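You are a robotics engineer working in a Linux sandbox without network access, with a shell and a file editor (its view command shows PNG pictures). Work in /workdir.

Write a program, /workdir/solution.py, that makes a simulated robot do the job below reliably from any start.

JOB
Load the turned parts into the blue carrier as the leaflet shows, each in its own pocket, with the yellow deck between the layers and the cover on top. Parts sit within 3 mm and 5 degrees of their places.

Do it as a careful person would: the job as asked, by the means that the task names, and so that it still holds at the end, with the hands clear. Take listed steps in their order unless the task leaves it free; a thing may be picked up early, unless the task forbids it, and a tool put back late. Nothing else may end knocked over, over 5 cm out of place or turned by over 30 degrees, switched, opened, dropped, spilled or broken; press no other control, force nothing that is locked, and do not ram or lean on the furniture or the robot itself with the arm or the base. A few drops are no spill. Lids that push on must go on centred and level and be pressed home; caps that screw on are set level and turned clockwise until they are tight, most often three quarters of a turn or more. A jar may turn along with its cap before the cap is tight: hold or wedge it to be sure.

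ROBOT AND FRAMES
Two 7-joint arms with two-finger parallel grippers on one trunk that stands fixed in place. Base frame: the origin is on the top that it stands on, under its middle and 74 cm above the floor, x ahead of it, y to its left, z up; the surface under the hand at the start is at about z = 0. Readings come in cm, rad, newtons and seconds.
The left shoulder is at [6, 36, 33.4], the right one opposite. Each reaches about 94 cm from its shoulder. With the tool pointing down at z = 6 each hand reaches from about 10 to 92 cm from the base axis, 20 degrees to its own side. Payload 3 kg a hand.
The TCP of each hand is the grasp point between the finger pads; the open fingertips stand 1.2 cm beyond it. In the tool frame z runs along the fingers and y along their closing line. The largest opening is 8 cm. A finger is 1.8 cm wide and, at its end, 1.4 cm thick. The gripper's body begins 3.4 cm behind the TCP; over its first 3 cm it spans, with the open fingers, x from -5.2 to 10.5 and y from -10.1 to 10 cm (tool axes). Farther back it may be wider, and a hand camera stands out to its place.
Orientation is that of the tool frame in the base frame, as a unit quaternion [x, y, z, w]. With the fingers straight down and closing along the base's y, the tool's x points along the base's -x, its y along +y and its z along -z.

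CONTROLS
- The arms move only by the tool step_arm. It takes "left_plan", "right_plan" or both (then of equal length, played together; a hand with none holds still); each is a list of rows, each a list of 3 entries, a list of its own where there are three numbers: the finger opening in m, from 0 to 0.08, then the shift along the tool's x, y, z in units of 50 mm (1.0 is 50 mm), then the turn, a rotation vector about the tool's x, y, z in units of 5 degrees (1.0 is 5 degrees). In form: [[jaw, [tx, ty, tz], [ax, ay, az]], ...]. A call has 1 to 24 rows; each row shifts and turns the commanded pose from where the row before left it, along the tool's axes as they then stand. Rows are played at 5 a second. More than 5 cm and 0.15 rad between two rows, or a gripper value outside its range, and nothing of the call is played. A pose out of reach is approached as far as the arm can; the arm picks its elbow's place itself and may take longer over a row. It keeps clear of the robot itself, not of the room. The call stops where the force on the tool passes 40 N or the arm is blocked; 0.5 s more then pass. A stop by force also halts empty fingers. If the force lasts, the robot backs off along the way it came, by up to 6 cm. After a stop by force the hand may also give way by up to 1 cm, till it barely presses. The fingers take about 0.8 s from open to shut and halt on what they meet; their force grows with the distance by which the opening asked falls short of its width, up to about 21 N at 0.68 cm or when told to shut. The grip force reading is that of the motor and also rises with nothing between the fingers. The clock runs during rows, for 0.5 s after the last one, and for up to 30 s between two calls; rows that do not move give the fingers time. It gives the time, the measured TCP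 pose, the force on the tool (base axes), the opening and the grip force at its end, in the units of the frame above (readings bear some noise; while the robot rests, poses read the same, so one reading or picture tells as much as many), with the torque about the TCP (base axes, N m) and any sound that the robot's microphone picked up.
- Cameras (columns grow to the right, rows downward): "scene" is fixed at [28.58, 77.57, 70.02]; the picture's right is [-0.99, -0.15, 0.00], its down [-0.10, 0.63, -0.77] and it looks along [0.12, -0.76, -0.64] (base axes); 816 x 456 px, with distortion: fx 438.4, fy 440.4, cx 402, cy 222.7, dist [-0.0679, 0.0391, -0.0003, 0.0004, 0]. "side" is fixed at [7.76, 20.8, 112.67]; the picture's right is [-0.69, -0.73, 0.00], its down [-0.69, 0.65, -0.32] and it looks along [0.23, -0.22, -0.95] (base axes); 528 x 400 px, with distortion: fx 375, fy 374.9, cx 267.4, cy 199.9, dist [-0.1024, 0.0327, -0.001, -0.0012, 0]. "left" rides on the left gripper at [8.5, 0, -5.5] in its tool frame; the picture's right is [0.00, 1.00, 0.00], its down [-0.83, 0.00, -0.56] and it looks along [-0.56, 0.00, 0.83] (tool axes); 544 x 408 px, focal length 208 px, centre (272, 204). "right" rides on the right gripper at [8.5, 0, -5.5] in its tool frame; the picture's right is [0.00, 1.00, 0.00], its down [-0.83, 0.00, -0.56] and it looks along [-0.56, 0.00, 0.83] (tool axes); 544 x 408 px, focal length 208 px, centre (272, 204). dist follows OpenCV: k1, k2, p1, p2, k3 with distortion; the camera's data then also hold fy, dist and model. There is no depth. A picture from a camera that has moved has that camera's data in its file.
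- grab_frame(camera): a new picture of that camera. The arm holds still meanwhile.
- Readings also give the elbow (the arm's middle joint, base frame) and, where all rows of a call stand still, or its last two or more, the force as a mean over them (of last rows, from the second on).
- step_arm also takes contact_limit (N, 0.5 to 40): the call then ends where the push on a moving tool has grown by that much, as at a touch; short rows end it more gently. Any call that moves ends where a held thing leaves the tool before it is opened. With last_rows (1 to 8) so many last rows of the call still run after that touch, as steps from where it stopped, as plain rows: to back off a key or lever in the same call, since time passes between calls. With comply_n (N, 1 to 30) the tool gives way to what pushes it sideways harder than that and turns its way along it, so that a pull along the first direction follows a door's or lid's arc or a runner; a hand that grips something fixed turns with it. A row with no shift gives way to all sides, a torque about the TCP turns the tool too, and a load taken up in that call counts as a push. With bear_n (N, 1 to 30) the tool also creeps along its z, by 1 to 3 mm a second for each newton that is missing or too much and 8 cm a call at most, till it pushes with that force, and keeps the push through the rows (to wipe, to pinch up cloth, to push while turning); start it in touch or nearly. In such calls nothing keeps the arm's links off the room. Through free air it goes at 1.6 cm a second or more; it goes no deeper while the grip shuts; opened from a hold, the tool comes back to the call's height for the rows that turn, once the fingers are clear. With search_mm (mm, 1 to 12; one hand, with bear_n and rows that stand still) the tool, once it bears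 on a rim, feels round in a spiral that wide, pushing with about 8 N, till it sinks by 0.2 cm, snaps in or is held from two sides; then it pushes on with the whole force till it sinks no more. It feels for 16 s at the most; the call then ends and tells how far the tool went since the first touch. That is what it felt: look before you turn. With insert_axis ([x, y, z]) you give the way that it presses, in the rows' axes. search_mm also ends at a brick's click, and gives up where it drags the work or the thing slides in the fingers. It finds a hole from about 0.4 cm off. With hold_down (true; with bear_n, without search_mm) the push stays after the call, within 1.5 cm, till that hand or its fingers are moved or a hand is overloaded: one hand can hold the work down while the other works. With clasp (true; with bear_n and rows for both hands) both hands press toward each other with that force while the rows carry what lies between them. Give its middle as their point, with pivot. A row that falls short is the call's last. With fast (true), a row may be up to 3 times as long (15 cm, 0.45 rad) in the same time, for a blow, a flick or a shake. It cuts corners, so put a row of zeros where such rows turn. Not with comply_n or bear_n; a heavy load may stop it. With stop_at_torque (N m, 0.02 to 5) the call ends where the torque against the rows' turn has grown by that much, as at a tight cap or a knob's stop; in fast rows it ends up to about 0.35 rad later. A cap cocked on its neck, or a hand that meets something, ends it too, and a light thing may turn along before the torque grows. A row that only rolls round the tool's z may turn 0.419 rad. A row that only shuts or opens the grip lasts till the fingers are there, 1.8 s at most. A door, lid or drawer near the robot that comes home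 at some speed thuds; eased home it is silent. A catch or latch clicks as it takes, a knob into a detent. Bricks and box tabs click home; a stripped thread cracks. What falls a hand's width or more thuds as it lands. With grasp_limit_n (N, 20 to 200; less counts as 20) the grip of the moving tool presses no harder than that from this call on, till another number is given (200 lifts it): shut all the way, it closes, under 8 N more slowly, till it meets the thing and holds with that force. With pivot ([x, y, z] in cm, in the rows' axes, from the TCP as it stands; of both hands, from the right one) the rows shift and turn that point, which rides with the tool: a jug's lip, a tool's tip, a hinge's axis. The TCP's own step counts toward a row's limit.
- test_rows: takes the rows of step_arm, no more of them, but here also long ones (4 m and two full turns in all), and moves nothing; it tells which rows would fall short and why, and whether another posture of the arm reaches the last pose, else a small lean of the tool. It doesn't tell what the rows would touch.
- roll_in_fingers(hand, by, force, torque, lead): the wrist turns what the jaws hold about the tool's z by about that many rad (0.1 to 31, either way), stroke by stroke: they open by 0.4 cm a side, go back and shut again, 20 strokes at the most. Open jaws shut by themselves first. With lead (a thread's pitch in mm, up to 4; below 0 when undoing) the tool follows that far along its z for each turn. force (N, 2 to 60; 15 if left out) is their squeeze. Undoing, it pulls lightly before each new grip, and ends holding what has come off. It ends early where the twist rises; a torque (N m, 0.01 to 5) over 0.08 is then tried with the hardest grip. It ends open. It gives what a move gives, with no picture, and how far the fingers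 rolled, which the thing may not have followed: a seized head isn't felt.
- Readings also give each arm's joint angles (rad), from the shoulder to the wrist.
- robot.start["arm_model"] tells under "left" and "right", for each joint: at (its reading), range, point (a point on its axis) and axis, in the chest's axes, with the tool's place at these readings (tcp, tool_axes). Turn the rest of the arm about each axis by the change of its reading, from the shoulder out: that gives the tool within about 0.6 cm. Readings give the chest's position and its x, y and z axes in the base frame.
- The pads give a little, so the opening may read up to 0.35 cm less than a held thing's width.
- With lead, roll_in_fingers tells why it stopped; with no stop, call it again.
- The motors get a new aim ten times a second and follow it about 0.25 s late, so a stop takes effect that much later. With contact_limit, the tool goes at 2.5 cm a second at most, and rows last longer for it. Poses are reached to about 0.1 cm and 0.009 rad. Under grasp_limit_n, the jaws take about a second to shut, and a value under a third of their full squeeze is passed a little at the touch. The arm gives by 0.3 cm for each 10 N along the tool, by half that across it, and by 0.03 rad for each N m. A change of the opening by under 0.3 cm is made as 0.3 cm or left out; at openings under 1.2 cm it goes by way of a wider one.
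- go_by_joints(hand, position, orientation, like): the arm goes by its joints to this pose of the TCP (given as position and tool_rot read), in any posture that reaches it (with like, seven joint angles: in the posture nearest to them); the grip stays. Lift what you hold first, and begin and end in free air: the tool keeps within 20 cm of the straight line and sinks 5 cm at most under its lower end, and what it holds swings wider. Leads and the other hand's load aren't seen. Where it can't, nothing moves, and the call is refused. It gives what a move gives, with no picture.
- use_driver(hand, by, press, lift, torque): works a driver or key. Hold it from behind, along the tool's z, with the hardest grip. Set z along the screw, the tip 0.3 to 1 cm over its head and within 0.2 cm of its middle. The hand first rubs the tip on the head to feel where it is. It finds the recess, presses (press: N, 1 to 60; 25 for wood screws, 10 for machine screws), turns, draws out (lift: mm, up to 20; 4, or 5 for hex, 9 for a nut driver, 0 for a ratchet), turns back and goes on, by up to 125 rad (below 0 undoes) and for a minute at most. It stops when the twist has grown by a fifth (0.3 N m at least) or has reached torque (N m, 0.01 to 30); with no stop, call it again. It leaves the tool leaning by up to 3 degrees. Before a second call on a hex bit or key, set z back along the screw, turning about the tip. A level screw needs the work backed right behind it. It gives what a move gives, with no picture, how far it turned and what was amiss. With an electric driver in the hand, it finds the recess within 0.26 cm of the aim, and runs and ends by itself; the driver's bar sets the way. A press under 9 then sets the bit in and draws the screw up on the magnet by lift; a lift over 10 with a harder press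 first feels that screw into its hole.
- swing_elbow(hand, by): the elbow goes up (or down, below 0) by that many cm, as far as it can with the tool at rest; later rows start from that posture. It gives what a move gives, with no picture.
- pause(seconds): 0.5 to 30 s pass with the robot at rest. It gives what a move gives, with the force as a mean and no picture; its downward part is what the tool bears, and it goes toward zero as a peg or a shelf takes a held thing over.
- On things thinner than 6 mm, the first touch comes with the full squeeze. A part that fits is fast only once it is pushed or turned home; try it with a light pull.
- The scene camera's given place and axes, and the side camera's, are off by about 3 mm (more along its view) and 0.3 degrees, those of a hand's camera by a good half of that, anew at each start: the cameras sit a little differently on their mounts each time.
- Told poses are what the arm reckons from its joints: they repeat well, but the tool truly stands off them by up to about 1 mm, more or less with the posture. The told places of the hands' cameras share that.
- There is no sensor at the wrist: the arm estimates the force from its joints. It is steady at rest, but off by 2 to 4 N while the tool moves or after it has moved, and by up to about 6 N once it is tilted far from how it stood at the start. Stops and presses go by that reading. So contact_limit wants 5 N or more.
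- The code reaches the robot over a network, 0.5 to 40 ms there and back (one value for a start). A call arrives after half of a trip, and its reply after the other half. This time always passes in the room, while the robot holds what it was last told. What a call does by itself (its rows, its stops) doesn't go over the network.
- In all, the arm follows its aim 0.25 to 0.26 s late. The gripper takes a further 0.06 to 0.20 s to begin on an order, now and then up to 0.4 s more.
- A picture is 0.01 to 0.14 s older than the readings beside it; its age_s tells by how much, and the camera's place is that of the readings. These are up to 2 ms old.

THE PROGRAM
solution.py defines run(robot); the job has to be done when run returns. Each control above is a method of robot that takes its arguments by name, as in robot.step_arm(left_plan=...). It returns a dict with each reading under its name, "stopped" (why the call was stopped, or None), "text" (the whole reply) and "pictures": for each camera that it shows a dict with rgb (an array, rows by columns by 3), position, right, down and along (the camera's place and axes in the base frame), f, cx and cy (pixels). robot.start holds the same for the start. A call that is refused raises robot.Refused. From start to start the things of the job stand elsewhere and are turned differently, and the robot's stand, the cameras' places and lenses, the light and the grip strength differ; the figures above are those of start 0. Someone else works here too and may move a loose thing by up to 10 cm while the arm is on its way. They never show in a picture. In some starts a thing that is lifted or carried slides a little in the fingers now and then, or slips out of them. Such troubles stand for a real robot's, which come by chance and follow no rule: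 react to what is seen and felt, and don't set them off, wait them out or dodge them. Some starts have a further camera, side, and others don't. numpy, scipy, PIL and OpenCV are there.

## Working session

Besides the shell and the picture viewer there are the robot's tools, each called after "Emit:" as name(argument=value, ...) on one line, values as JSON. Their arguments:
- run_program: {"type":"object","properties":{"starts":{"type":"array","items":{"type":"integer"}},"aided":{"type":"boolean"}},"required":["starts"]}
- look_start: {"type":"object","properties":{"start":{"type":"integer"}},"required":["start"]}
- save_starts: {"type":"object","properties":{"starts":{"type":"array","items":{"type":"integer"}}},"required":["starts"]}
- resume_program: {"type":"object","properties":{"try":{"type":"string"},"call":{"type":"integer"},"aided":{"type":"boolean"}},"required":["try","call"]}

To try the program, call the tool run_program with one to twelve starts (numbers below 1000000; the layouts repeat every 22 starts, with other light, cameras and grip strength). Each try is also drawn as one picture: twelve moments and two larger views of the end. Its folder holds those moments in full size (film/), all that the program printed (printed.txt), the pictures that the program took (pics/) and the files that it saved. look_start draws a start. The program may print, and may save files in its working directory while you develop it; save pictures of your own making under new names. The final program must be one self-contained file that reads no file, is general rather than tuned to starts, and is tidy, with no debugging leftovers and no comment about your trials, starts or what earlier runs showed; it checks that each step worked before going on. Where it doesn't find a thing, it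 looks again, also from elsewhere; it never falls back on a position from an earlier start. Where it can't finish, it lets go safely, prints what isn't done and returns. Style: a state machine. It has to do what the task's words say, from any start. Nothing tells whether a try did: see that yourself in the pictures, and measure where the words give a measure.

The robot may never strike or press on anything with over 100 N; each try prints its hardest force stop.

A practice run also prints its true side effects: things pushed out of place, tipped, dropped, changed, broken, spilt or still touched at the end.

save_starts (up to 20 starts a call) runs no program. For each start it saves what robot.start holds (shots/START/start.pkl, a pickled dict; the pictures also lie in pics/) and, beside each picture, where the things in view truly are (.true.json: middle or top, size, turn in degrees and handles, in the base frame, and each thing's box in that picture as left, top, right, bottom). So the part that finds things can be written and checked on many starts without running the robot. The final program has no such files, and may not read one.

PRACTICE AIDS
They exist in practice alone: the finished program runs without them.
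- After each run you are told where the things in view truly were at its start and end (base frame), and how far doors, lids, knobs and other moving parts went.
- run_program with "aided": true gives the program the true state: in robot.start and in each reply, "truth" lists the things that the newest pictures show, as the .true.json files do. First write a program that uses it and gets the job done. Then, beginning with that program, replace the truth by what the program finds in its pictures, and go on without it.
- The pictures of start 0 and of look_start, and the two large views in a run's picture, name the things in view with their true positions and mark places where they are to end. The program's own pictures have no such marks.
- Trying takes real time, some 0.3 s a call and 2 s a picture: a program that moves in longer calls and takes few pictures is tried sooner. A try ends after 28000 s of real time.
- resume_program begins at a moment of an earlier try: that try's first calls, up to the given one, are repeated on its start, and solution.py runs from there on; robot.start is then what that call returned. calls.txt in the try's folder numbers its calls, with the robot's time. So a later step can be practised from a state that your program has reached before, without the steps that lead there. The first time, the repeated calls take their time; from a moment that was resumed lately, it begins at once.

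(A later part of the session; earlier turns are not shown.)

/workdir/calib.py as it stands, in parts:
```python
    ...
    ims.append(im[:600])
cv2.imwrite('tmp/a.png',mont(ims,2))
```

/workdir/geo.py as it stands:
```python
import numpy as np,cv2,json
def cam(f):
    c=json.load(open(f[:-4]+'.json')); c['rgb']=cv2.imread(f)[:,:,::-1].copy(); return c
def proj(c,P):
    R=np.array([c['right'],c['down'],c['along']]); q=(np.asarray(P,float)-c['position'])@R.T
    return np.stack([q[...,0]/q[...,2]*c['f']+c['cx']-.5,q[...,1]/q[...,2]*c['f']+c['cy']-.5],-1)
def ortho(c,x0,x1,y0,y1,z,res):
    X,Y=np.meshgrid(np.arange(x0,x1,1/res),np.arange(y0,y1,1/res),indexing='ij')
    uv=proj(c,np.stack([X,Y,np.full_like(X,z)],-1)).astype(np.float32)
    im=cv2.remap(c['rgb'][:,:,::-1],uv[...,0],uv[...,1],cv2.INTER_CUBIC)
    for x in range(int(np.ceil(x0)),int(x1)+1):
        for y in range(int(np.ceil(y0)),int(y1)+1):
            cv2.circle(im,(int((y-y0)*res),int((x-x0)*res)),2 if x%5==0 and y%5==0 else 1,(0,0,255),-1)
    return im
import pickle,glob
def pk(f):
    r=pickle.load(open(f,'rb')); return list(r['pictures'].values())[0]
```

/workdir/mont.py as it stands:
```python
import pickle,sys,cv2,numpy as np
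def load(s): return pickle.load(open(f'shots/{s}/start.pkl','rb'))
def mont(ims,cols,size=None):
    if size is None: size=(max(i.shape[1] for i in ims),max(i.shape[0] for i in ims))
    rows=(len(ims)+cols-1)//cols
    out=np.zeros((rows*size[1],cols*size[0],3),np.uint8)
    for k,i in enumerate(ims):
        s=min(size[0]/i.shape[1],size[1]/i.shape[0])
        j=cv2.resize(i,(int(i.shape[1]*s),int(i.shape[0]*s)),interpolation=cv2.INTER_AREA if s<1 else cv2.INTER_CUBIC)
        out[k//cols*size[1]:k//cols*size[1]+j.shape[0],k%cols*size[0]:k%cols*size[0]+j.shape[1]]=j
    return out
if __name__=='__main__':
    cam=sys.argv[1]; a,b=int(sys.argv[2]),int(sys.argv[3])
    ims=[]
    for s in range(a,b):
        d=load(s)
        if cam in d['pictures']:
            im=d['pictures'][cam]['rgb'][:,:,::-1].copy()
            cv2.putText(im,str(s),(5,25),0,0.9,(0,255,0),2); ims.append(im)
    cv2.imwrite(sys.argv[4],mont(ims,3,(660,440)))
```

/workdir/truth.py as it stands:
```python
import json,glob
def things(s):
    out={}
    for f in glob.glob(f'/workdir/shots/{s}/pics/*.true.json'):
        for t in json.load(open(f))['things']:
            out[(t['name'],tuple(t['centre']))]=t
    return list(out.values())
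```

Emit:
run_program(starts=[0,1,8,20,18,4], aided=true)

```text
start 0: the program ran to its end; ended at 224 s after 152 calls; force stops 0; side effects: none; picture: runs/007_start0/film.png
truly, at the start (base frame, cm): yellow middle deck middle [49.1, 6.4, 1.8], turned -95.0 degrees; blue carrier cover middle [49.4, -29.1, 1.5], turned -90.0 degrees; large turned spacer middle [42.3, 39.8, 2.5], turned -90.0 degrees; bored bush middle [41.1, 29.3, 1.8], turned -33.0 degrees; large turned spacer middle [13.3, 18.6, 2.5], turned -15.0 degrees; stepped spigot middle [36.9, 11.4, 1.8], turned 93.0 degrees; large turned spacer middle [22.1, 14.7, 2.5], turned -145.0 degrees; bored bush middle [16.0, -47.2, 1.8], turned 37.0 degrees; large turned spacer middle [50.3, -49.7, 2.5], turned -170.0 degrees; bored bush middle [52.4, 29.9, 1.8], turned -154.0 degrees; large turned spacer middle [26.8, -35.4, 2.5], turned 152.0 degrees; stepped spigot middle [8.4, -20.5, 1.8], turned 153.0 degrees; large turned spacer middle [34.4, -57.8, 2.5], turned -87.0 degrees; bored bush middle [29.5, -45.1, 1.8], turned -15.0 degrees; ear defenders middle [66.0, 44.0, 4.1], turned -70.0 degrees; leaflet middle [69.5, -1.5, 13.3], turned -90.0 degrees
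truly, at the end (base frame, cm): yellow middle deck middle [49.1, 6.4, 1.8], turned -95.0 degrees; blue carrier cover middle [49.4, -29.1, 1.5], turned -90.0 degrees; large turned spacer middle [42.3, 39.8, 2.5], turned -90.0 degrees; bored bush middle [41.1, 29.3, 1.8], turned -33.0 degrees; large turned spacer middle [13.3, 18.6, 2.5], turned -15.0 degrees; stepped spigot middle [36.9, 11.5, 1.8], turned 92.0 degrees; large turned spacer middle [22.1, 14.7, 2.5], turned -145.0 degrees; bored bush middle [16.0, -47.2, 1.8], turned 37.0 degrees; large turned spacer middle [50.3, -49.7, 2.5], turned -170.0 degrees; bored bush middle [52.4, 29.9, 1.8], turned -154.0 degrees; large turned spacer middle [26.8, -35.4, 2.5], turned 152.0 degrees; stepped spigot middle [8.4, -20.5, 1.8], turned 153.0 degrees; large turned spacer middle [34.4, -57.8, 2.5], turned -87.0 degrees; bored bush middle [29.5, -45.1, 1.8], turned -15.0 degrees; blue carrier base middle [31.7, -9.3, 6.1], turned -89.0 degrees
grip right 0 0.0 16.1 None

start 1: the program ran to its end; ended at 50 s after 36 calls; force stops 0; side effects: none; picture: runs/007_start1/film.png
truly, at the start (base frame, cm): yellow middle deck middle [48.8, 25.1, 1.8], turned -93.0 degrees; blue carrier cover middle [48.5, -4.9, 1.5], turned -90.0 degrees; large turned spacer middle [19.0, 43.5, 2.5], turned -43.0 degrees; bored bush middle [36.4, 46.5, 1.8], turned 77.0 degrees; large turned spacer middle [12.5, 20.8, 2.5], turned -72.0 degrees; stepped spigot middle [27.0, 42.6, 1.8], turned -127.0 degrees; large turned spacer middle [25.5, 30.7, 2.5], turned 41.0 degrees; bored bush middle [7.0, -9.6, 1.8], turned -70.0 degrees; large turned spacer middle [29.1, -24.4, 2.5], turned -136.0 degrees; bored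 bush middle [44.1, 49.0, 1.8], turned -111.0 degrees; large turned spacer middle [21.0, -11.3, 2.5], turned -72.0 degrees; stepped spigot middle [38.0, -29.6, 1.8], turned -180.0 degrees; large turned spacer middle [46.1, -28.5, 2.5], turned 174.0 degrees; bored bush middle [23.1, -36.8, 1.8], turned 80.0 degrees; leaflet middle [68.8, 8.2, 13.3], turned -92.0 degrees; ear defenders middle [66.0, 64.0, 4.1], turned -70.0 degrees
truly, at the end (base frame, cm): yellow middle deck middle [48.8, 25.1, 1.8], turned -93.0 degrees; blue carrier cover middle [48.5, -4.9, 1.5], turned -90.0 degrees; large turned spacer middle [19.0, 43.5, 2.5], turned -43.0 degrees; bored bush middle [36.4, 46.5, 1.8], turned 77.0 degrees; large turned spacer middle [12.5, 20.8, 2.5], turned -72.0 degrees; stepped spigot middle [27.0, 42.6, 1.8], turned -127.0 degrees; large turned spacer middle [25.5, 30.7, 2.5], turned 41.0 degrees; bored bush middle [7.0, -9.6, 1.8], turned -70.0 degrees; large turned spacer middle [29.1, -24.4, 2.5], turned -136.0 degrees; bored bush middle [44.1, 49.0, 1.8], turned -111.0 degrees; large turned spacer middle [21.0, -11.3, 2.5], turned -72.0 degrees; stepped spigot middle [38.0, -29.6, 1.8], turned -180.0 degrees; large turned spacer middle [46.1, -28.5, 2.5], turned 174.0 degrees; bored bush middle [23.1, -36.8, 1.8], turned 80.0 degrees; ear defenders middle [66.0, 64.0, 4.1], turned -70.0 degrees

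start 8: the program ran to its end; ended at 47 s after 36 calls; force stops 0; side effects: none; picture: runs/007_start8/film.png
truly, at the start (base frame, cm): yellow middle deck middle [43.5, 0.4, 1.8], turned -90.0 degrees; blue carrier cover middle [43.3, -32.3, 1.5], turned -94.0 degrees; large turned spacer middle [10.8, 4.0, 2.5], turned -88.0 degrees; bored bush middle [2.5, 17.7, 1.8], turned 83.0 degrees; large turned spacer middle [31.3, 29.0, 2.5], turned 70.0 degrees; stepped spigot middle [17.9, 9.9, 1.8], turned -125.0 degrees; large turned spacer middle [3.1, 10.5, 2.5], turned 81.0 degrees; bored bush middle [21.8, -32.9, 1.8], turned -87.0 degrees; large turned spacer middle [17.1, -47.5, 2.5], turned 156.0 degrees; bored bush middle [40.9, 27.3, 1.8], turned 104.0 degrees; large turned spacer middle [24.2, -58.4, 2.5], turned -32.0 degrees; stepped spigot middle [27.7, -47.8, 1.8], turned 62.0 degrees; large turned spacer middle [9.3, -57.9, 2.5], turned 3.0 degrees; bored bush middle [42.9, -53.7, 1.8], turned 53.0 degrees; leaflet middle [63.8, -19.2, 13.3], turned -89.0 degrees; ear defenders middle [61.0, 39.0, 4.1], turned -70.0 degrees
truly, at the end (base frame, cm): yellow middle deck middle [43.5, 0.4, 1.8], turned -90.0 degrees; blue carrier cover middle [43.3, -32.3, 1.5], turned -94.0 degrees; large turned spacer middle [10.8, 4.0, 2.5], turned -88.0 degrees; large turned spacer middle [31.3, 29.0, 2.5], turned 70.0 degrees; stepped spigot middle [17.9, 9.9, 1.8], turned -125.0 degrees; large turned spacer middle [3.1, 10.5, 2.5], turned 81.0 degrees; bored bush middle [21.8, -32.9, 1.8], turned -87.0 degrees; large turned spacer middle [17.1, -47.5, 2.5], turned 156.0 degrees; large turned spacer middle [24.2, -58.4, 2.5],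 turned -32.0 degrees; stepped spigot middle [27.7, -47.8, 1.8], turned 62.0 degrees; large turned spacer middle [9.3, -57.9, 2.5], turned 3.0 degrees; bored bush middle [42.9, -53.7, 1.8], turned 53.0 degrees

start 20: the program ran to its end; ended at 50 s after 36 calls; force stops 0; side effects: none; picture: runs/007_start20/film.png
truly, at the start (base frame, cm): yellow middle deck middle [48.8, 3.0, 1.8], turned -94.0 degrees; blue carrier cover middle [48.9, -27.9, 1.5], turned -94.0 degrees; large turned spacer middle [30.8, 10.7, 2.5], turned -171.0 degrees; bored bush middle [21.5, 19.3, 1.8], turned -45.0 degrees; large turned spacer middle [27.4, 37.2, 2.5], turned -57.0 degrees; stepped spigot middle [36.6, 19.2, 1.8], turned 128.0 degrees; large turned spacer middle [7.6, 19.5, 2.5], turned -81.0 degrees; bored bush middle [16.5, -18.6, 1.8], turned -31.0 degrees; large turned spacer middle [10.7, -46.8, 2.5], turned 53.0 degrees; bored bush middle [51.7, 28.4, 1.8], turned 4.0 degrees; large turned spacer middle [14.8, -6.8, 2.5], turned 86.0 degrees; stepped spigot middle [24.4, -47.9, 1.8], turned 124.0 degrees; large turned spacer middle [31.4, -36.4, 2.5], turned -150.0 degrees; bored bush middle [44.3, -47.3, 1.8], turned -176.0 degrees; ear defenders middle [66.0, 44.0, 4.1], turned -70.0 degrees; leaflet middle [70.8, -15.4, 13.3], turned -90.0 degrees
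truly, at the end (base frame, cm): yellow middle deck middle [48.8, 3.0, 1.8], turned -94.0 degrees; blue carrier cover middle [48.9, -27.9, 1.5], turned -94.0 degrees; large turned spacer middle [30.8, 10.7, 2.5], turned -171.0 degrees; bored bush middle [21.5, 19.3, 1.8], turned -45.0 degrees; large turned spacer middle [27.4, 37.2, 2.5], turned -57.0 degrees; stepped spigot middle [36.6, 19.2, 1.8], turned 128.0 degrees; large turned spacer middle [7.6, 19.5, 2.5], turned -81.0 degrees; bored bush middle [16.5, -18.6, 1.8], turned -31.0 degrees; large turned spacer middle [10.7, -46.8, 2.5], turned 53.0 degrees; bored bush middle [51.7, 28.4, 1.8], turned 4.0 degrees; large turned spacer middle [14.8, -6.8, 2.5], turned 86.0 degrees; stepped spigot middle [24.4, -47.9, 1.8], turned 124.0 degrees; large turned spacer middle [31.4, -36.4, 2.5], turned -150.0 degrees; bored bush middle [44.3, -47.3, 1.8], turned -176.0 degrees

start 18: the program ran to its end; ended at 51 s after 36 calls; force stops 0; side effects: none; picture: runs/007_start18/film.png
truly, at the start (base frame, cm): yellow middle deck middle [49.7, 43.2, 1.8], turned -90.0 degrees; blue carrier cover middle [48.2, 4.4, 1.5], turned -91.0 degrees; large turned spacer middle [22.2, 40.6, 2.5], turned -157.0 degrees; bored bush middle [33.1, 68.1, 1.8], turned 1.0 degrees; large turned spacer middle [26.2, 50.6, 2.5], turned 113.0 degrees; stepped spigot middle [20.4, 66.1, 1.8], turned -31.0 degrees; large turned spacer middle [36.2, 45.7, 2.5], turned -105.0 degrees; bored bush middle [12.2, -19.5, 1.8], turned -62.0 degrees; large turned spacer middle [27.1, -0.9, 2.5], turned 175.0 degrees; bored bush middle [35.6, 60.5, 1.8], turned 17.0 degrees; large turned spacer middle [14.5, 2.8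, 2.5], turned 3.0 degrees; stepped spigot middle [31.3, -25.5, 1.8], turned 54.0 degrees; large turned spacer middle [46.1, -17.4, 2.5], turned -146.0 degrees; bored bush middle [15.5, -11.4, 1.8], turned -153.0 degrees; leaflet middle [69.8, 20.4, 13.3], turned -93.0 degrees; blue carrier base middle [31.5, 20.0, 6.1], turned -90.0 degrees
truly, at the end (base frame, cm): yellow middle deck middle [49.7, 43.2, 1.8], turned -90.0 degrees; blue carrier cover middle [48.2, 4.4, 1.5], turned -91.0 degrees; large turned spacer middle [22.2, 40.6, 2.5], turned -157.0 degrees; bored bush middle [33.1, 68.1, 1.8], turned 1.0 degrees; large turned spacer middle [26.2, 50.6, 2.5], turned 113.0 degrees; stepped spigot middle [20.4, 66.1, 1.8], turned -31.0 degrees; large turned spacer middle [36.2, 45.7, 2.5], turned -105.0 degrees; bored bush middle [12.2, -19.5, 1.8], turned -62.0 degrees; large turned spacer middle [27.1, -0.9, 2.5], turned 175.0 degrees; bored bush middle [35.6, 60.5, 1.8], turned 17.0 degrees; large turned spacer middle [14.5, 2.8, 2.5], turned 3.0 degrees; stepped spigot middle [31.3, -25.5, 1.8], turned 54.0 degrees; large turned spacer middle [46.1, -17.4, 2.5], turned -146.0 degrees; bored bush middle [15.5, -11.4, 1.8], turned -153.0 degrees; ear defenders middle [66.0, 74.0, 4.1], turned -70.0 degrees

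start 4: the program ran to its end; ended at 51 s after 36 calls; force stops 0; side effects: none; picture: runs/007_start4/film.png
truly, at the start (base frame, cm): yellow middle deck middle [50.5, 6.3, 1.8], turned -91.0 degrees; blue carrier cover middle [50.3, -25.5, 1.5], turned -92.0 degrees; large turned spacer middle [26.9, 11.2, 2.5], turned 144.0 degrees; bored bush middle [13.3, -2.3, 1.8], turned -81.0 degrees; large turned spacer middle [26.3, 24.6, 2.5], turned 10.0 degrees; stepped spigot middle [36.8, 37.0, 1.8], turned 29.0 degrees; large turned spacer middle [16.3, 23.0, 2.5], turned 153.0 degrees; bored bush middle [32.1, -35.0, 1.8], turned -134.0 degrees; large turned spacer middle [42.8, -45.7, 2.5], turned -165.0 degrees; bored bush middle [38.4, 24.3, 1.8], turned -54.0 degrees; large turned spacer middle [14.7, -22.2, 2.5], turned 1.0 degrees; stepped spigot middle [34.0, -47.5, 1.8], turned 59.0 degrees; large turned spacer middle [25.4, -45.1, 2.5], turned 82.0 degrees; bored bush middle [24.0, -31.3, 1.8], turned 57.0 degrees; leaflet middle [70.9, -4.4, 13.3], turned -89.0 degrees; ear defenders middle [66.0, 44.0, 4.1], turned -70.0 degrees
truly, at the end (base frame, cm): yellow middle deck middle [50.5, 6.3, 1.8], turned -91.0 degrees; blue carrier cover middle [50.3, -25.5, 1.5], turned -92.0 degrees; large turned spacer middle [26.9, 11.2, 2.5], turned 144.0 degrees; bored bush middle [13.3, -2.3, 1.8], turned -81.0 degrees; large turned spacer middle [26.3, 24.6, 2.5], turned 10.0 degrees; stepped spigot middle [36.8, 37.0, 1.8], turned 29.0 degrees; large turned spacer middle [16.3, 23.0, 2.5], turned 153.0 degrees; bored bush middle [32.1, -35.0, 1.8], turned -134.0 degrees; large turned spacer middle [42.8, -45.7, 2.5], turned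 -165.0 degrees; bored bush middle [38.4, 24.3, 1.8], turned -54.0 degrees; large turned spacer middle [14.7, -22.2, 2.5], turned 1.0 degrees; stepped spigot middle [34.0, -47.5, 1.8], turned 59.0 degrees; large turned spacer middle [25.4, -45.1, 2.5], turned 82.0 degrees; bored bush middle [24.0, -31.3, 1.8], turned 57.0 degrees
```

```bash
cd /workdir; ls runs; cat runs/007_start0/log.txt | cut -c1-220; grep -v err runs/0{08,09,10,11,12}*/log.txt
```

```text
003_start0
004_start0
005_start0
006_start0
007_start0
007_start1
007_start18
007_start20
007_start4
007_start8
left [30.9 67.3 33. ] err [ 0.06 -0.07  0.03] [-0.04  0.07  0.29] 0.056 3.0 None
right [ 30.9 -67.3  33. ] err [-0.05  0.04  0.01] [-0.24  0.02  0.16] 0.12 2.5 None
left [52.8 40.1 33. ] err [ 0.14 -0.01 -0.03] [-0.01 -0.16 -0.16] 0.018 2.1 None
left [54.6 10.2 33. ] err [ 0.04  0.1  -0.03] [ 0.09  0.03 -0.08] 0.038 2.4 None
left [26.   1.4 33. ] err [-0.1   0.16  0.01] [-0.1   0.02  0.11] 0.059 1.7 None
left [ 33.3 -13.2  24. ] err [-0.    0.09 -0.05] [-0.2  -0.16  0.04] 0.03 1.7 None
left [32.7 -9.1 17. ] err [-0.03 -0.07 -0.01] [ 0.11  0.04 -0.15] 0.096 3.5 None
left [ 30.1 -10.5  17. ] err [-0.01  0.01 -0.03] [0.11 0.02 0.25] 0.005 4.6 None
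left [30.8 -8.7 17. ] err [-0.01  0.02  0.  ] [-0.06 -0.1   0.08] 0.047 2.7 None
left [30.9 67.3 33. ] err [-0.01  0.02  0.03] [ 0.28 -0.04  0.27] 0.081 4.1 None
right [ 52.8 -40.1  33. ] err [-0.    0.09 -0.01] [ 0.23 -0.17  0.21] 0.262 2.0 None
right [ 54.6 -10.2  33. ] err [0.02 0.02 0.  ] [ 0.18 -0.03  0.01] 0.038 2.2 None
right [26.  -1.4 33. ] err [-0.04  0.02 -0.01] [ 0.22 -0.01  0.03] 0.042 1.8 None
right [34.  -7.4 24. ] err [-0.03  0.02 -0.02] [-0.01  0.17  0.12] 0.072 1.2 None
right [30.3 -9.2 17. ] err [ 0.03 -0.01  0.03] [0.03 0.11 0.11] 0.061 2.8 None
right [ 32.4 -11.2  17. ] err [-0.02  0.02 -0.04] [-0.05 -0.1   0.07] 0.033 4.6 None
right [ 30.4 -11.1  17. ] err [-0.04 -0.01 -0.01] [0.   0.   0.17] 0.031 2.7 None
right [ 30.9 -67.3  33. ] err [ 0.02 -0.01 -0.05] [-0.15  0.11  0.03] 0.095 3.5 None
right [31.4  5.2 16. ] err [-0.05  0.01 -0.05] [ 0.    0.16 -0.  ] 0.096 3.8 None
(0, 0) depth 3.35 True [-1.5, -1.0, 0.5]
(-2, 0) depth 3.59 True [-1.8, 0.0, 3.8]
(-2.6, 0) depth 6.15 True [-1.9, 0.2, 2.2]
(-3.2, 0) depth 4.42 True [-0.8, 0.5, 1.3]
(-3.8, 0) depth 4.49 True [-1.9, -0.6, 3.4]
(-4.5, 0) depth 4.47 True [-2.1, 0.5, 1.8]
(-5.3, 0) depth 8.35 False [-1.2, 0.7, 3.1]
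(-2.6, 5) depth 8.33 False [0.5, 1.9, 3.1]
(-3.3, 5) depth 8.28 False [-0.9, -0.6, 3.7]
(-4.5, 5) depth 8.41 False [-3.9, -1.4, 1.5]
(-3.3, -5) depth 8.36 False [-0.5, 0.8, 3.8]
(-4.5, -5) depth 8.29 False [-0.5, -0.1, 3.1]
(-4.5, 9) depth 8.36 False [-2.4, -0.8, 2.9]
(-4.5, -9) depth 8.38 False [-1.1, 0.2, 3.6]
(0, 9.5) depth 3.42 True [0.0, -0.6, 2.4]
(0, 10.8) depth 8.34 False [1.3, 1.4, 3.1]
(2.6, 0) depth 3.48 True [-1.5, 0.3, 3.2]
(3.3, 0) depth 3.19 True [0.1, 0.1, 2.3]
(5, 0) depth 8.2 True [-0.1, 0.6, 3.0]
(7, 0) depth 7.42 True [-1.5, 0.8, 2.8]
(8.5, 0) depth 5.93 True [-2.4, 0.5, 2.1]
(10, 0) depth 4.98 True [-0.4, 0.0, 4.5]
(11.2, 0) depth 5.81 True [-1.1, 1.6, 1.8]
(8.5, 1.5) depth 7.3 True [-1.1, 0.5, 3.5]
(8.5, 2.3) depth 7.33 True [-1.1, 0.4, 2.0]
(3.3, 4) depth 8.39 False [-1.2, 0.5, 2.7]
(4.5, 4) depth 8.34 False [-2.8, -1.4, 3.3]
[23.35, -10.06, 2.24] [-1.5, 0.2, 2.4] stopped in row 11 (right hand): the force on the tool changed by as much as was asked; the commanded pose now lies on the row's line, as far along as the tool got
[{'name': 'blue carrier base', 'centre': [31.7, -9.3, 6.1], 'size': [28.0, 14.5, 12.2], 'yaw': -89.0, 'tilt': 0, 'foot_top_z': [0.0, 12.2]}]grep: runs/008*/log.txt: No such file or directory
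grep: runs/009*/log.txt: No such file or directory
grep: runs/010*/log.txt: No such file or directory
grep: runs/011*/log.txt: No such file or directory
grep: runs/012*/log.txt: No such file or directory
```

```bash
cd /workdir; grep -v err runs/007_start{1,8,20,18,4}/log.txt; python3 - <<'E'
from geo import *
from mont import mont
ims=[]
for s,idx in((8,range(8)),(20,(1,4)),(18,(0,2)),(1,(2,7)),(4,(4,5))):
    fs=sorted(glob.glob(f'runs/007_start{s}/f*survey*.pkl'))
    ims+=[pk(fs[i])['rgb'][:,:,::-1] for i in idx]
cv2.imwrite('tmp/b.png',mont(ims,4,(490,368)))
E
```

```text
(no output)
```

View /workdir/tmp/b.png

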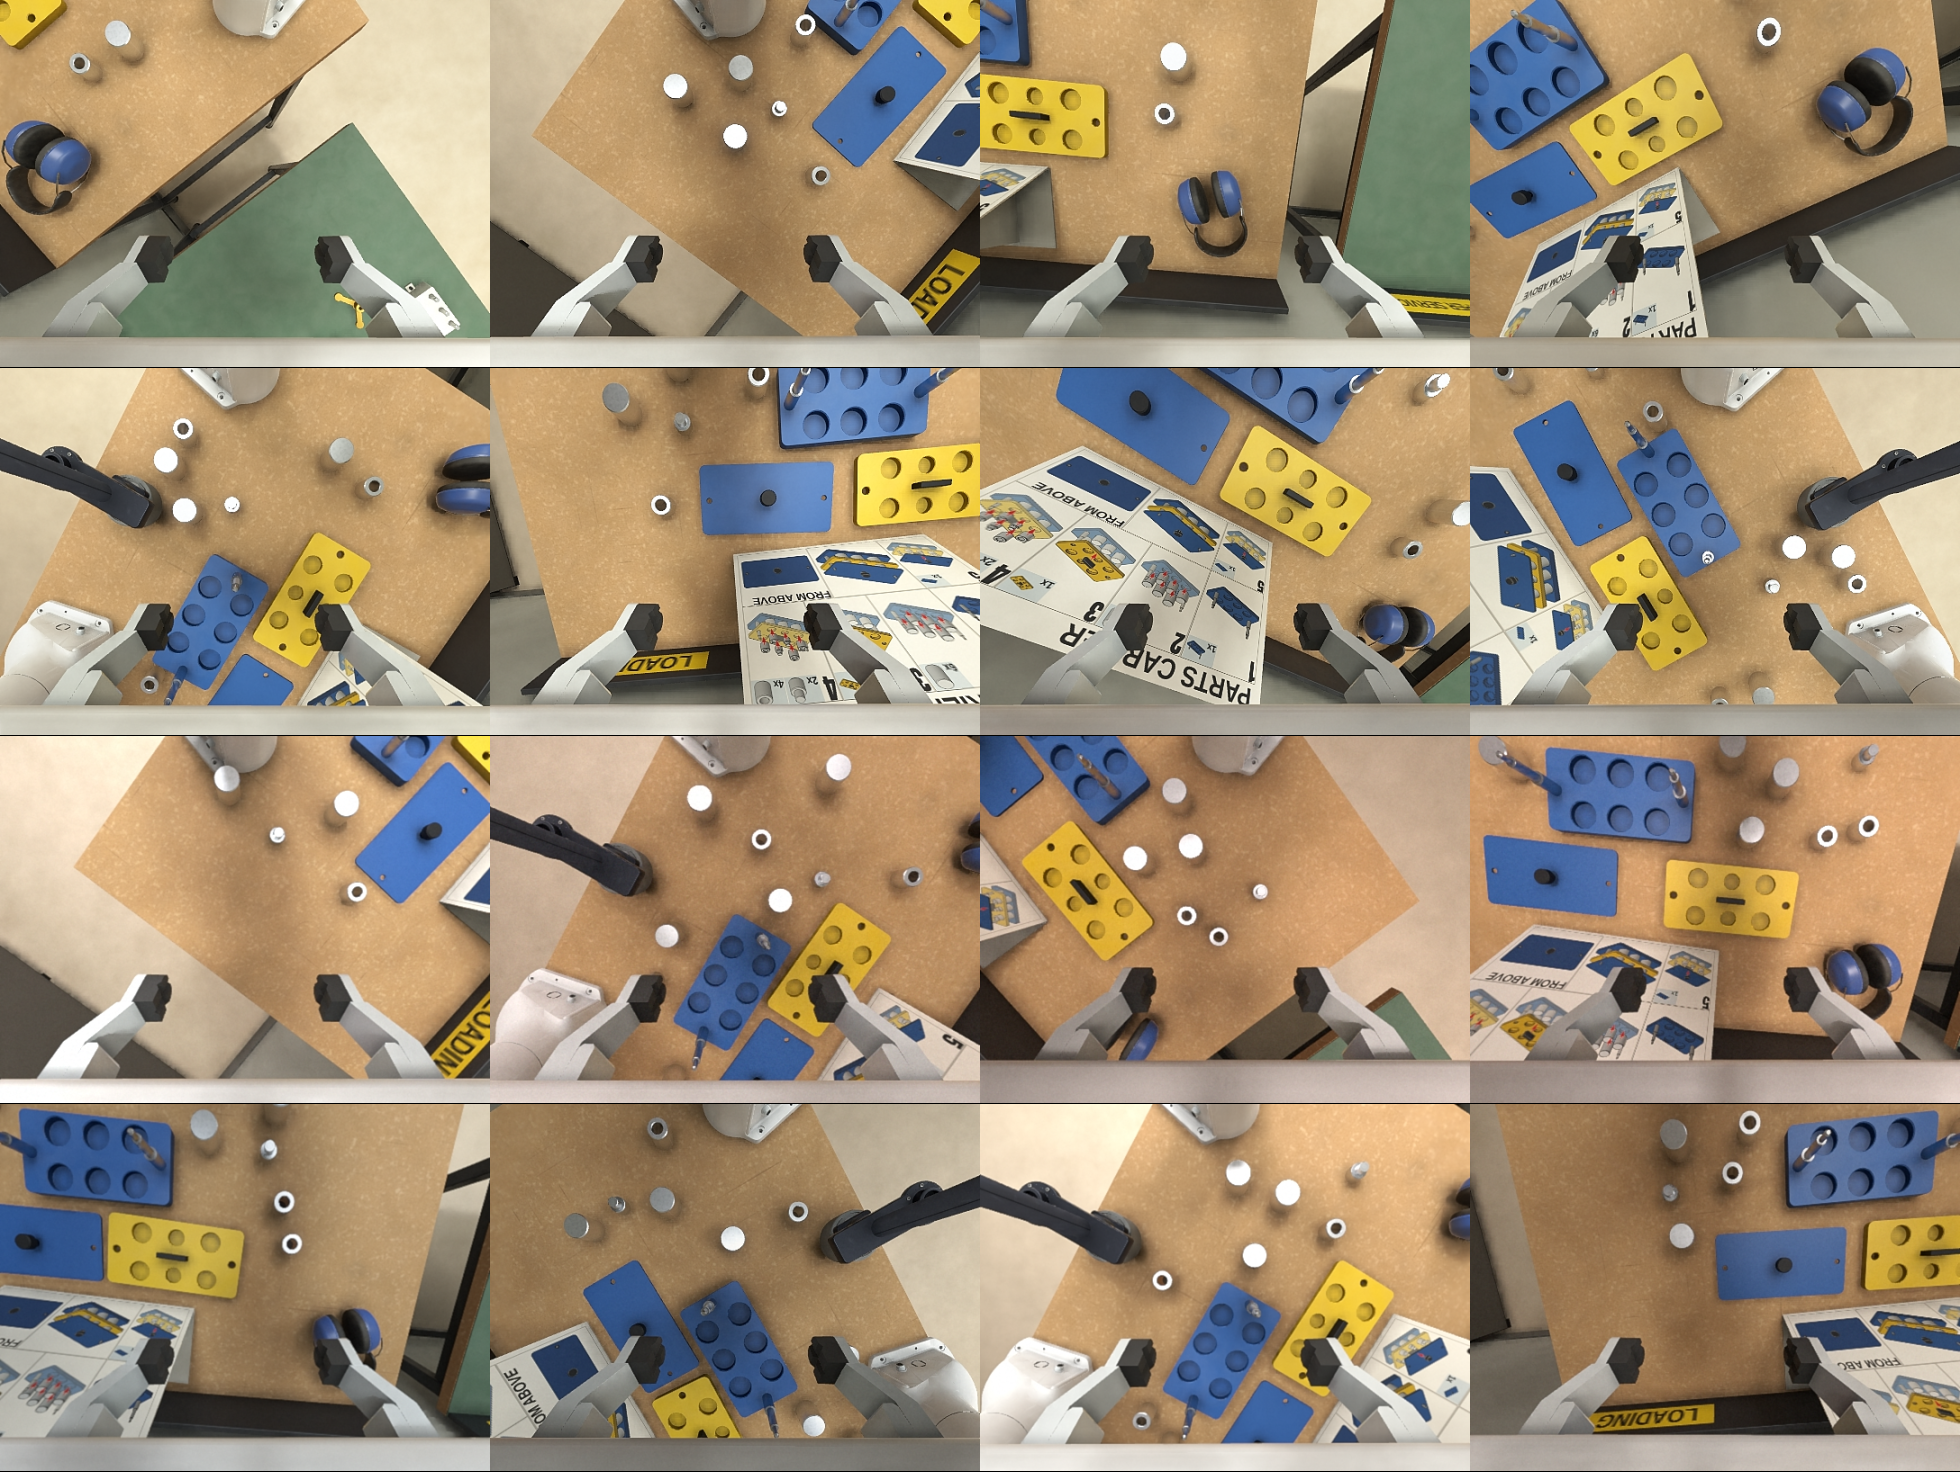

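```bash
cd /workdir; python3 - <<'E'
from geo import *
from truth import things
np.set_printoptions(precision=2,suppress=True,linewidth=170)
def ch(c,P):
    R=np.array([c['right'],c['down'],c['along']])
    u=proj(c,P); ok=(u[:,0]>3)&(u[:,0]<540)&(u[:,1]>3)&(u[:,1]<250)&((P-c['position'])@R[2]>0)
    v=cv2.blur(c['rgb'],(3,3))[u[ok,1].round().astype(int),u[ok,0].round().astype(int)].astype(float)+4
    return np.c_[np.log(v[:,0]/v[:,2]),np.log(v[:,1]/np.sqrt(v[:,0]*v[:,2])),v[:,1]]
for s in(0,1,8,20,18,4):
  T=things(s)
  for h in('left','right'):
    A={k:[] for k in('table','top','deck','cover')}
    for f in sorted(glob.glob(f'runs/007_start{s}/f*{h}.pkl')):
        c=pk(f)
        A['top'].append(ch(c,np.array([[*t['centre'][:2],5] for t in T if 'spacer' in t['name']])))
        for k in('deck','cover'):
            t=[t for t in T if k in t['name']][0]
            A[k].append(ch(c,np.array([[t['centre'][0],t['centre'][1]+d,1] for d in(-9,-7,7,9)])))
        v=cv2.blur(c['rgb'],(3,3))[:250:4,::4].reshape(-1,3)+4.
        a=np.c_[np.log(v[:,0]/v[:,2]),np.log(v[:,1]/np.sqrt(v[:,0]*v[:,2])),v[:,1]]
        A['table'].append(np.median(a[(a[:,0]>.35)&(a[:,0]<1)&(a[:,1]<.2)],0)[None])
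    print(s,h,*[f"{k} {np.concatenate(v).min(0)}{np.concatenate(v).max(0)}".replace('  ',' ').replace('  ',' ') for k,v in A.items()])
ims=[pk(f)['rgb'][:,:,::-1] for f in ('runs/005_start0/f003_held.pkl','runs/005_start0/f013_held.pkl')]
ims=[cv2.resize(i[185:365,180:360],None,fx=3.6,fy=3.6,interpolation=cv2.INTER_CUBIC) for i in ims]
ims.append(cv2.resize(pk('runs/005_start0/f008_held.pkl')['rgb'][10:190,50:230,::-1],None,fx=3.6,fy=3.6,interpolation=cv2.INTER_CUBIC))
cv2.imwrite('tmp/a.png',np.hstack(ims))
E
```

```text
0 left table [ 0.53 0.05 140. ][ 0.55 0.05 150. ] top [ -0.04 -0.01 173. ][ 0.01 0.01 259. ] deck [ 1.02 0.35 161. ][ 1.43 0.53 196. ] cover [-1.03 -0.01 89. ][ -0.98 0.02 101. ]
0 right table [ 0.58 0.06 130. ][ 0.6 0.06 145. ] top [ 0. -0.02 108. ][ 0.06 0.02 255. ] deck [ 1.01 0.33 173. ][ 1.44 0.54 195. ] cover [-0.98 -0.04 89. ][ -0.7 0.03 113. ]
1 left table [ 0.5 0.06 108. ][ 0.52 0.06 141. ] top [ -0.07 -0.01 105. ][ -0.02 0.01 257. ] deck [ 0.94 0.33 161. ][ 1.37 0.53 191. ] cover [-1.07 -0.03 88. ][-0.8 0.02 97. ]
1 right table [ 0.54 0.06 103. ][ 0.56 0.07 131. ] top [ -0.04 0. 117. ][ 0.04 0.03 259. ] deck [ 1.11 0.41 176. ][ 1.46 0.57 186. ] cover [-0.98 -0.03 85. ][-0.72 0.02 99. ]
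8 left table [ 0.57 0.08 142. ][ 0.58 0.08 165. ] top [ -0.01 0. 193. ][ 0.03 0.03 259. ] deck [ 0.93 0.32 194. ][ 1.4 0.54 217. ] cover [ -1.  0.03 100. ][ -0.89 0.04 113. ]
8 right table [ 0.56 0.07 136. ][ 0.58 0.08 162. ] top [ -0.02 -0. 139. ][ 0.04 0.03 259. ] deck [ 0.92 0.32 200. ][ 1.47 0.59 234. ] cover [ -0.97 -0.03 103. ][ -0.62 0.04 147. ]
20 left table [ 0.61 0.04 116. ][ 0.63 0.04 153. ] top [ -0. -0.03 145. ][ 0.07 0. 259. ] deck [ 1.13 0.35 164. ][ 1.48 0.51 181. ] cover [-0.97 -0.03 81. ][-0.88 0. 98. ]
20 right table [ 0.54 0.05 145. ][ 0.56 0.06 178. ] top [ -0.02 -0.01 147. ][ 0.02 0.01 259. ] deck [ 0.94 0.32 193. ][ 1.44 0.54 250. ] cover [ -0.99 -0.04 113. ][ -0.69 0.01 152. ]
18 left table [ 0.64 0.03 126. ][ 0.66 0.04 157. ] top [ -0. -0.03 100. ][ 0.13 0. 258. ] deck [ 1.06 0.3 170. ][ 1.52 0.54 208. ] cover [-0.91 -0.08 77. ][ -0.53 -0. 118. ]
18 right table [ 0.65 0.04 116. ][ 0.67 0.05 134. ] top [ 0. -0.02 90. ][ 0.15 0.01 257. ] deck [ 1.32 0.43 175. ][ 1.6 0.57 185. ] cover [-0.85 -0.07 93. ][ -0.49 -0. 111. ]
4 left table [ 0.56 0.05 136. ][ 0.57 0.06 173. ] top [ -0.01 -0.01 145. ][ 0.01 0. 259. ] deck [ 1.09 0.38 166. ][ 1.4 0.53 213. ] cover [-1.03 -0.01 85. ][ -0.92 0.02 108. ]
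4 right table [ 0.62 0.05 110. ][ 0.64 0.06 129. ] top [ 0.03 -0.01 95. ][ 0.11 0.01 247. ] deck [ 1.07 0.33 161. ][ 1.52 0.55 187. ] cover [-0.96 -0.05 86. ][ -0.65 0.02 106. ]
```

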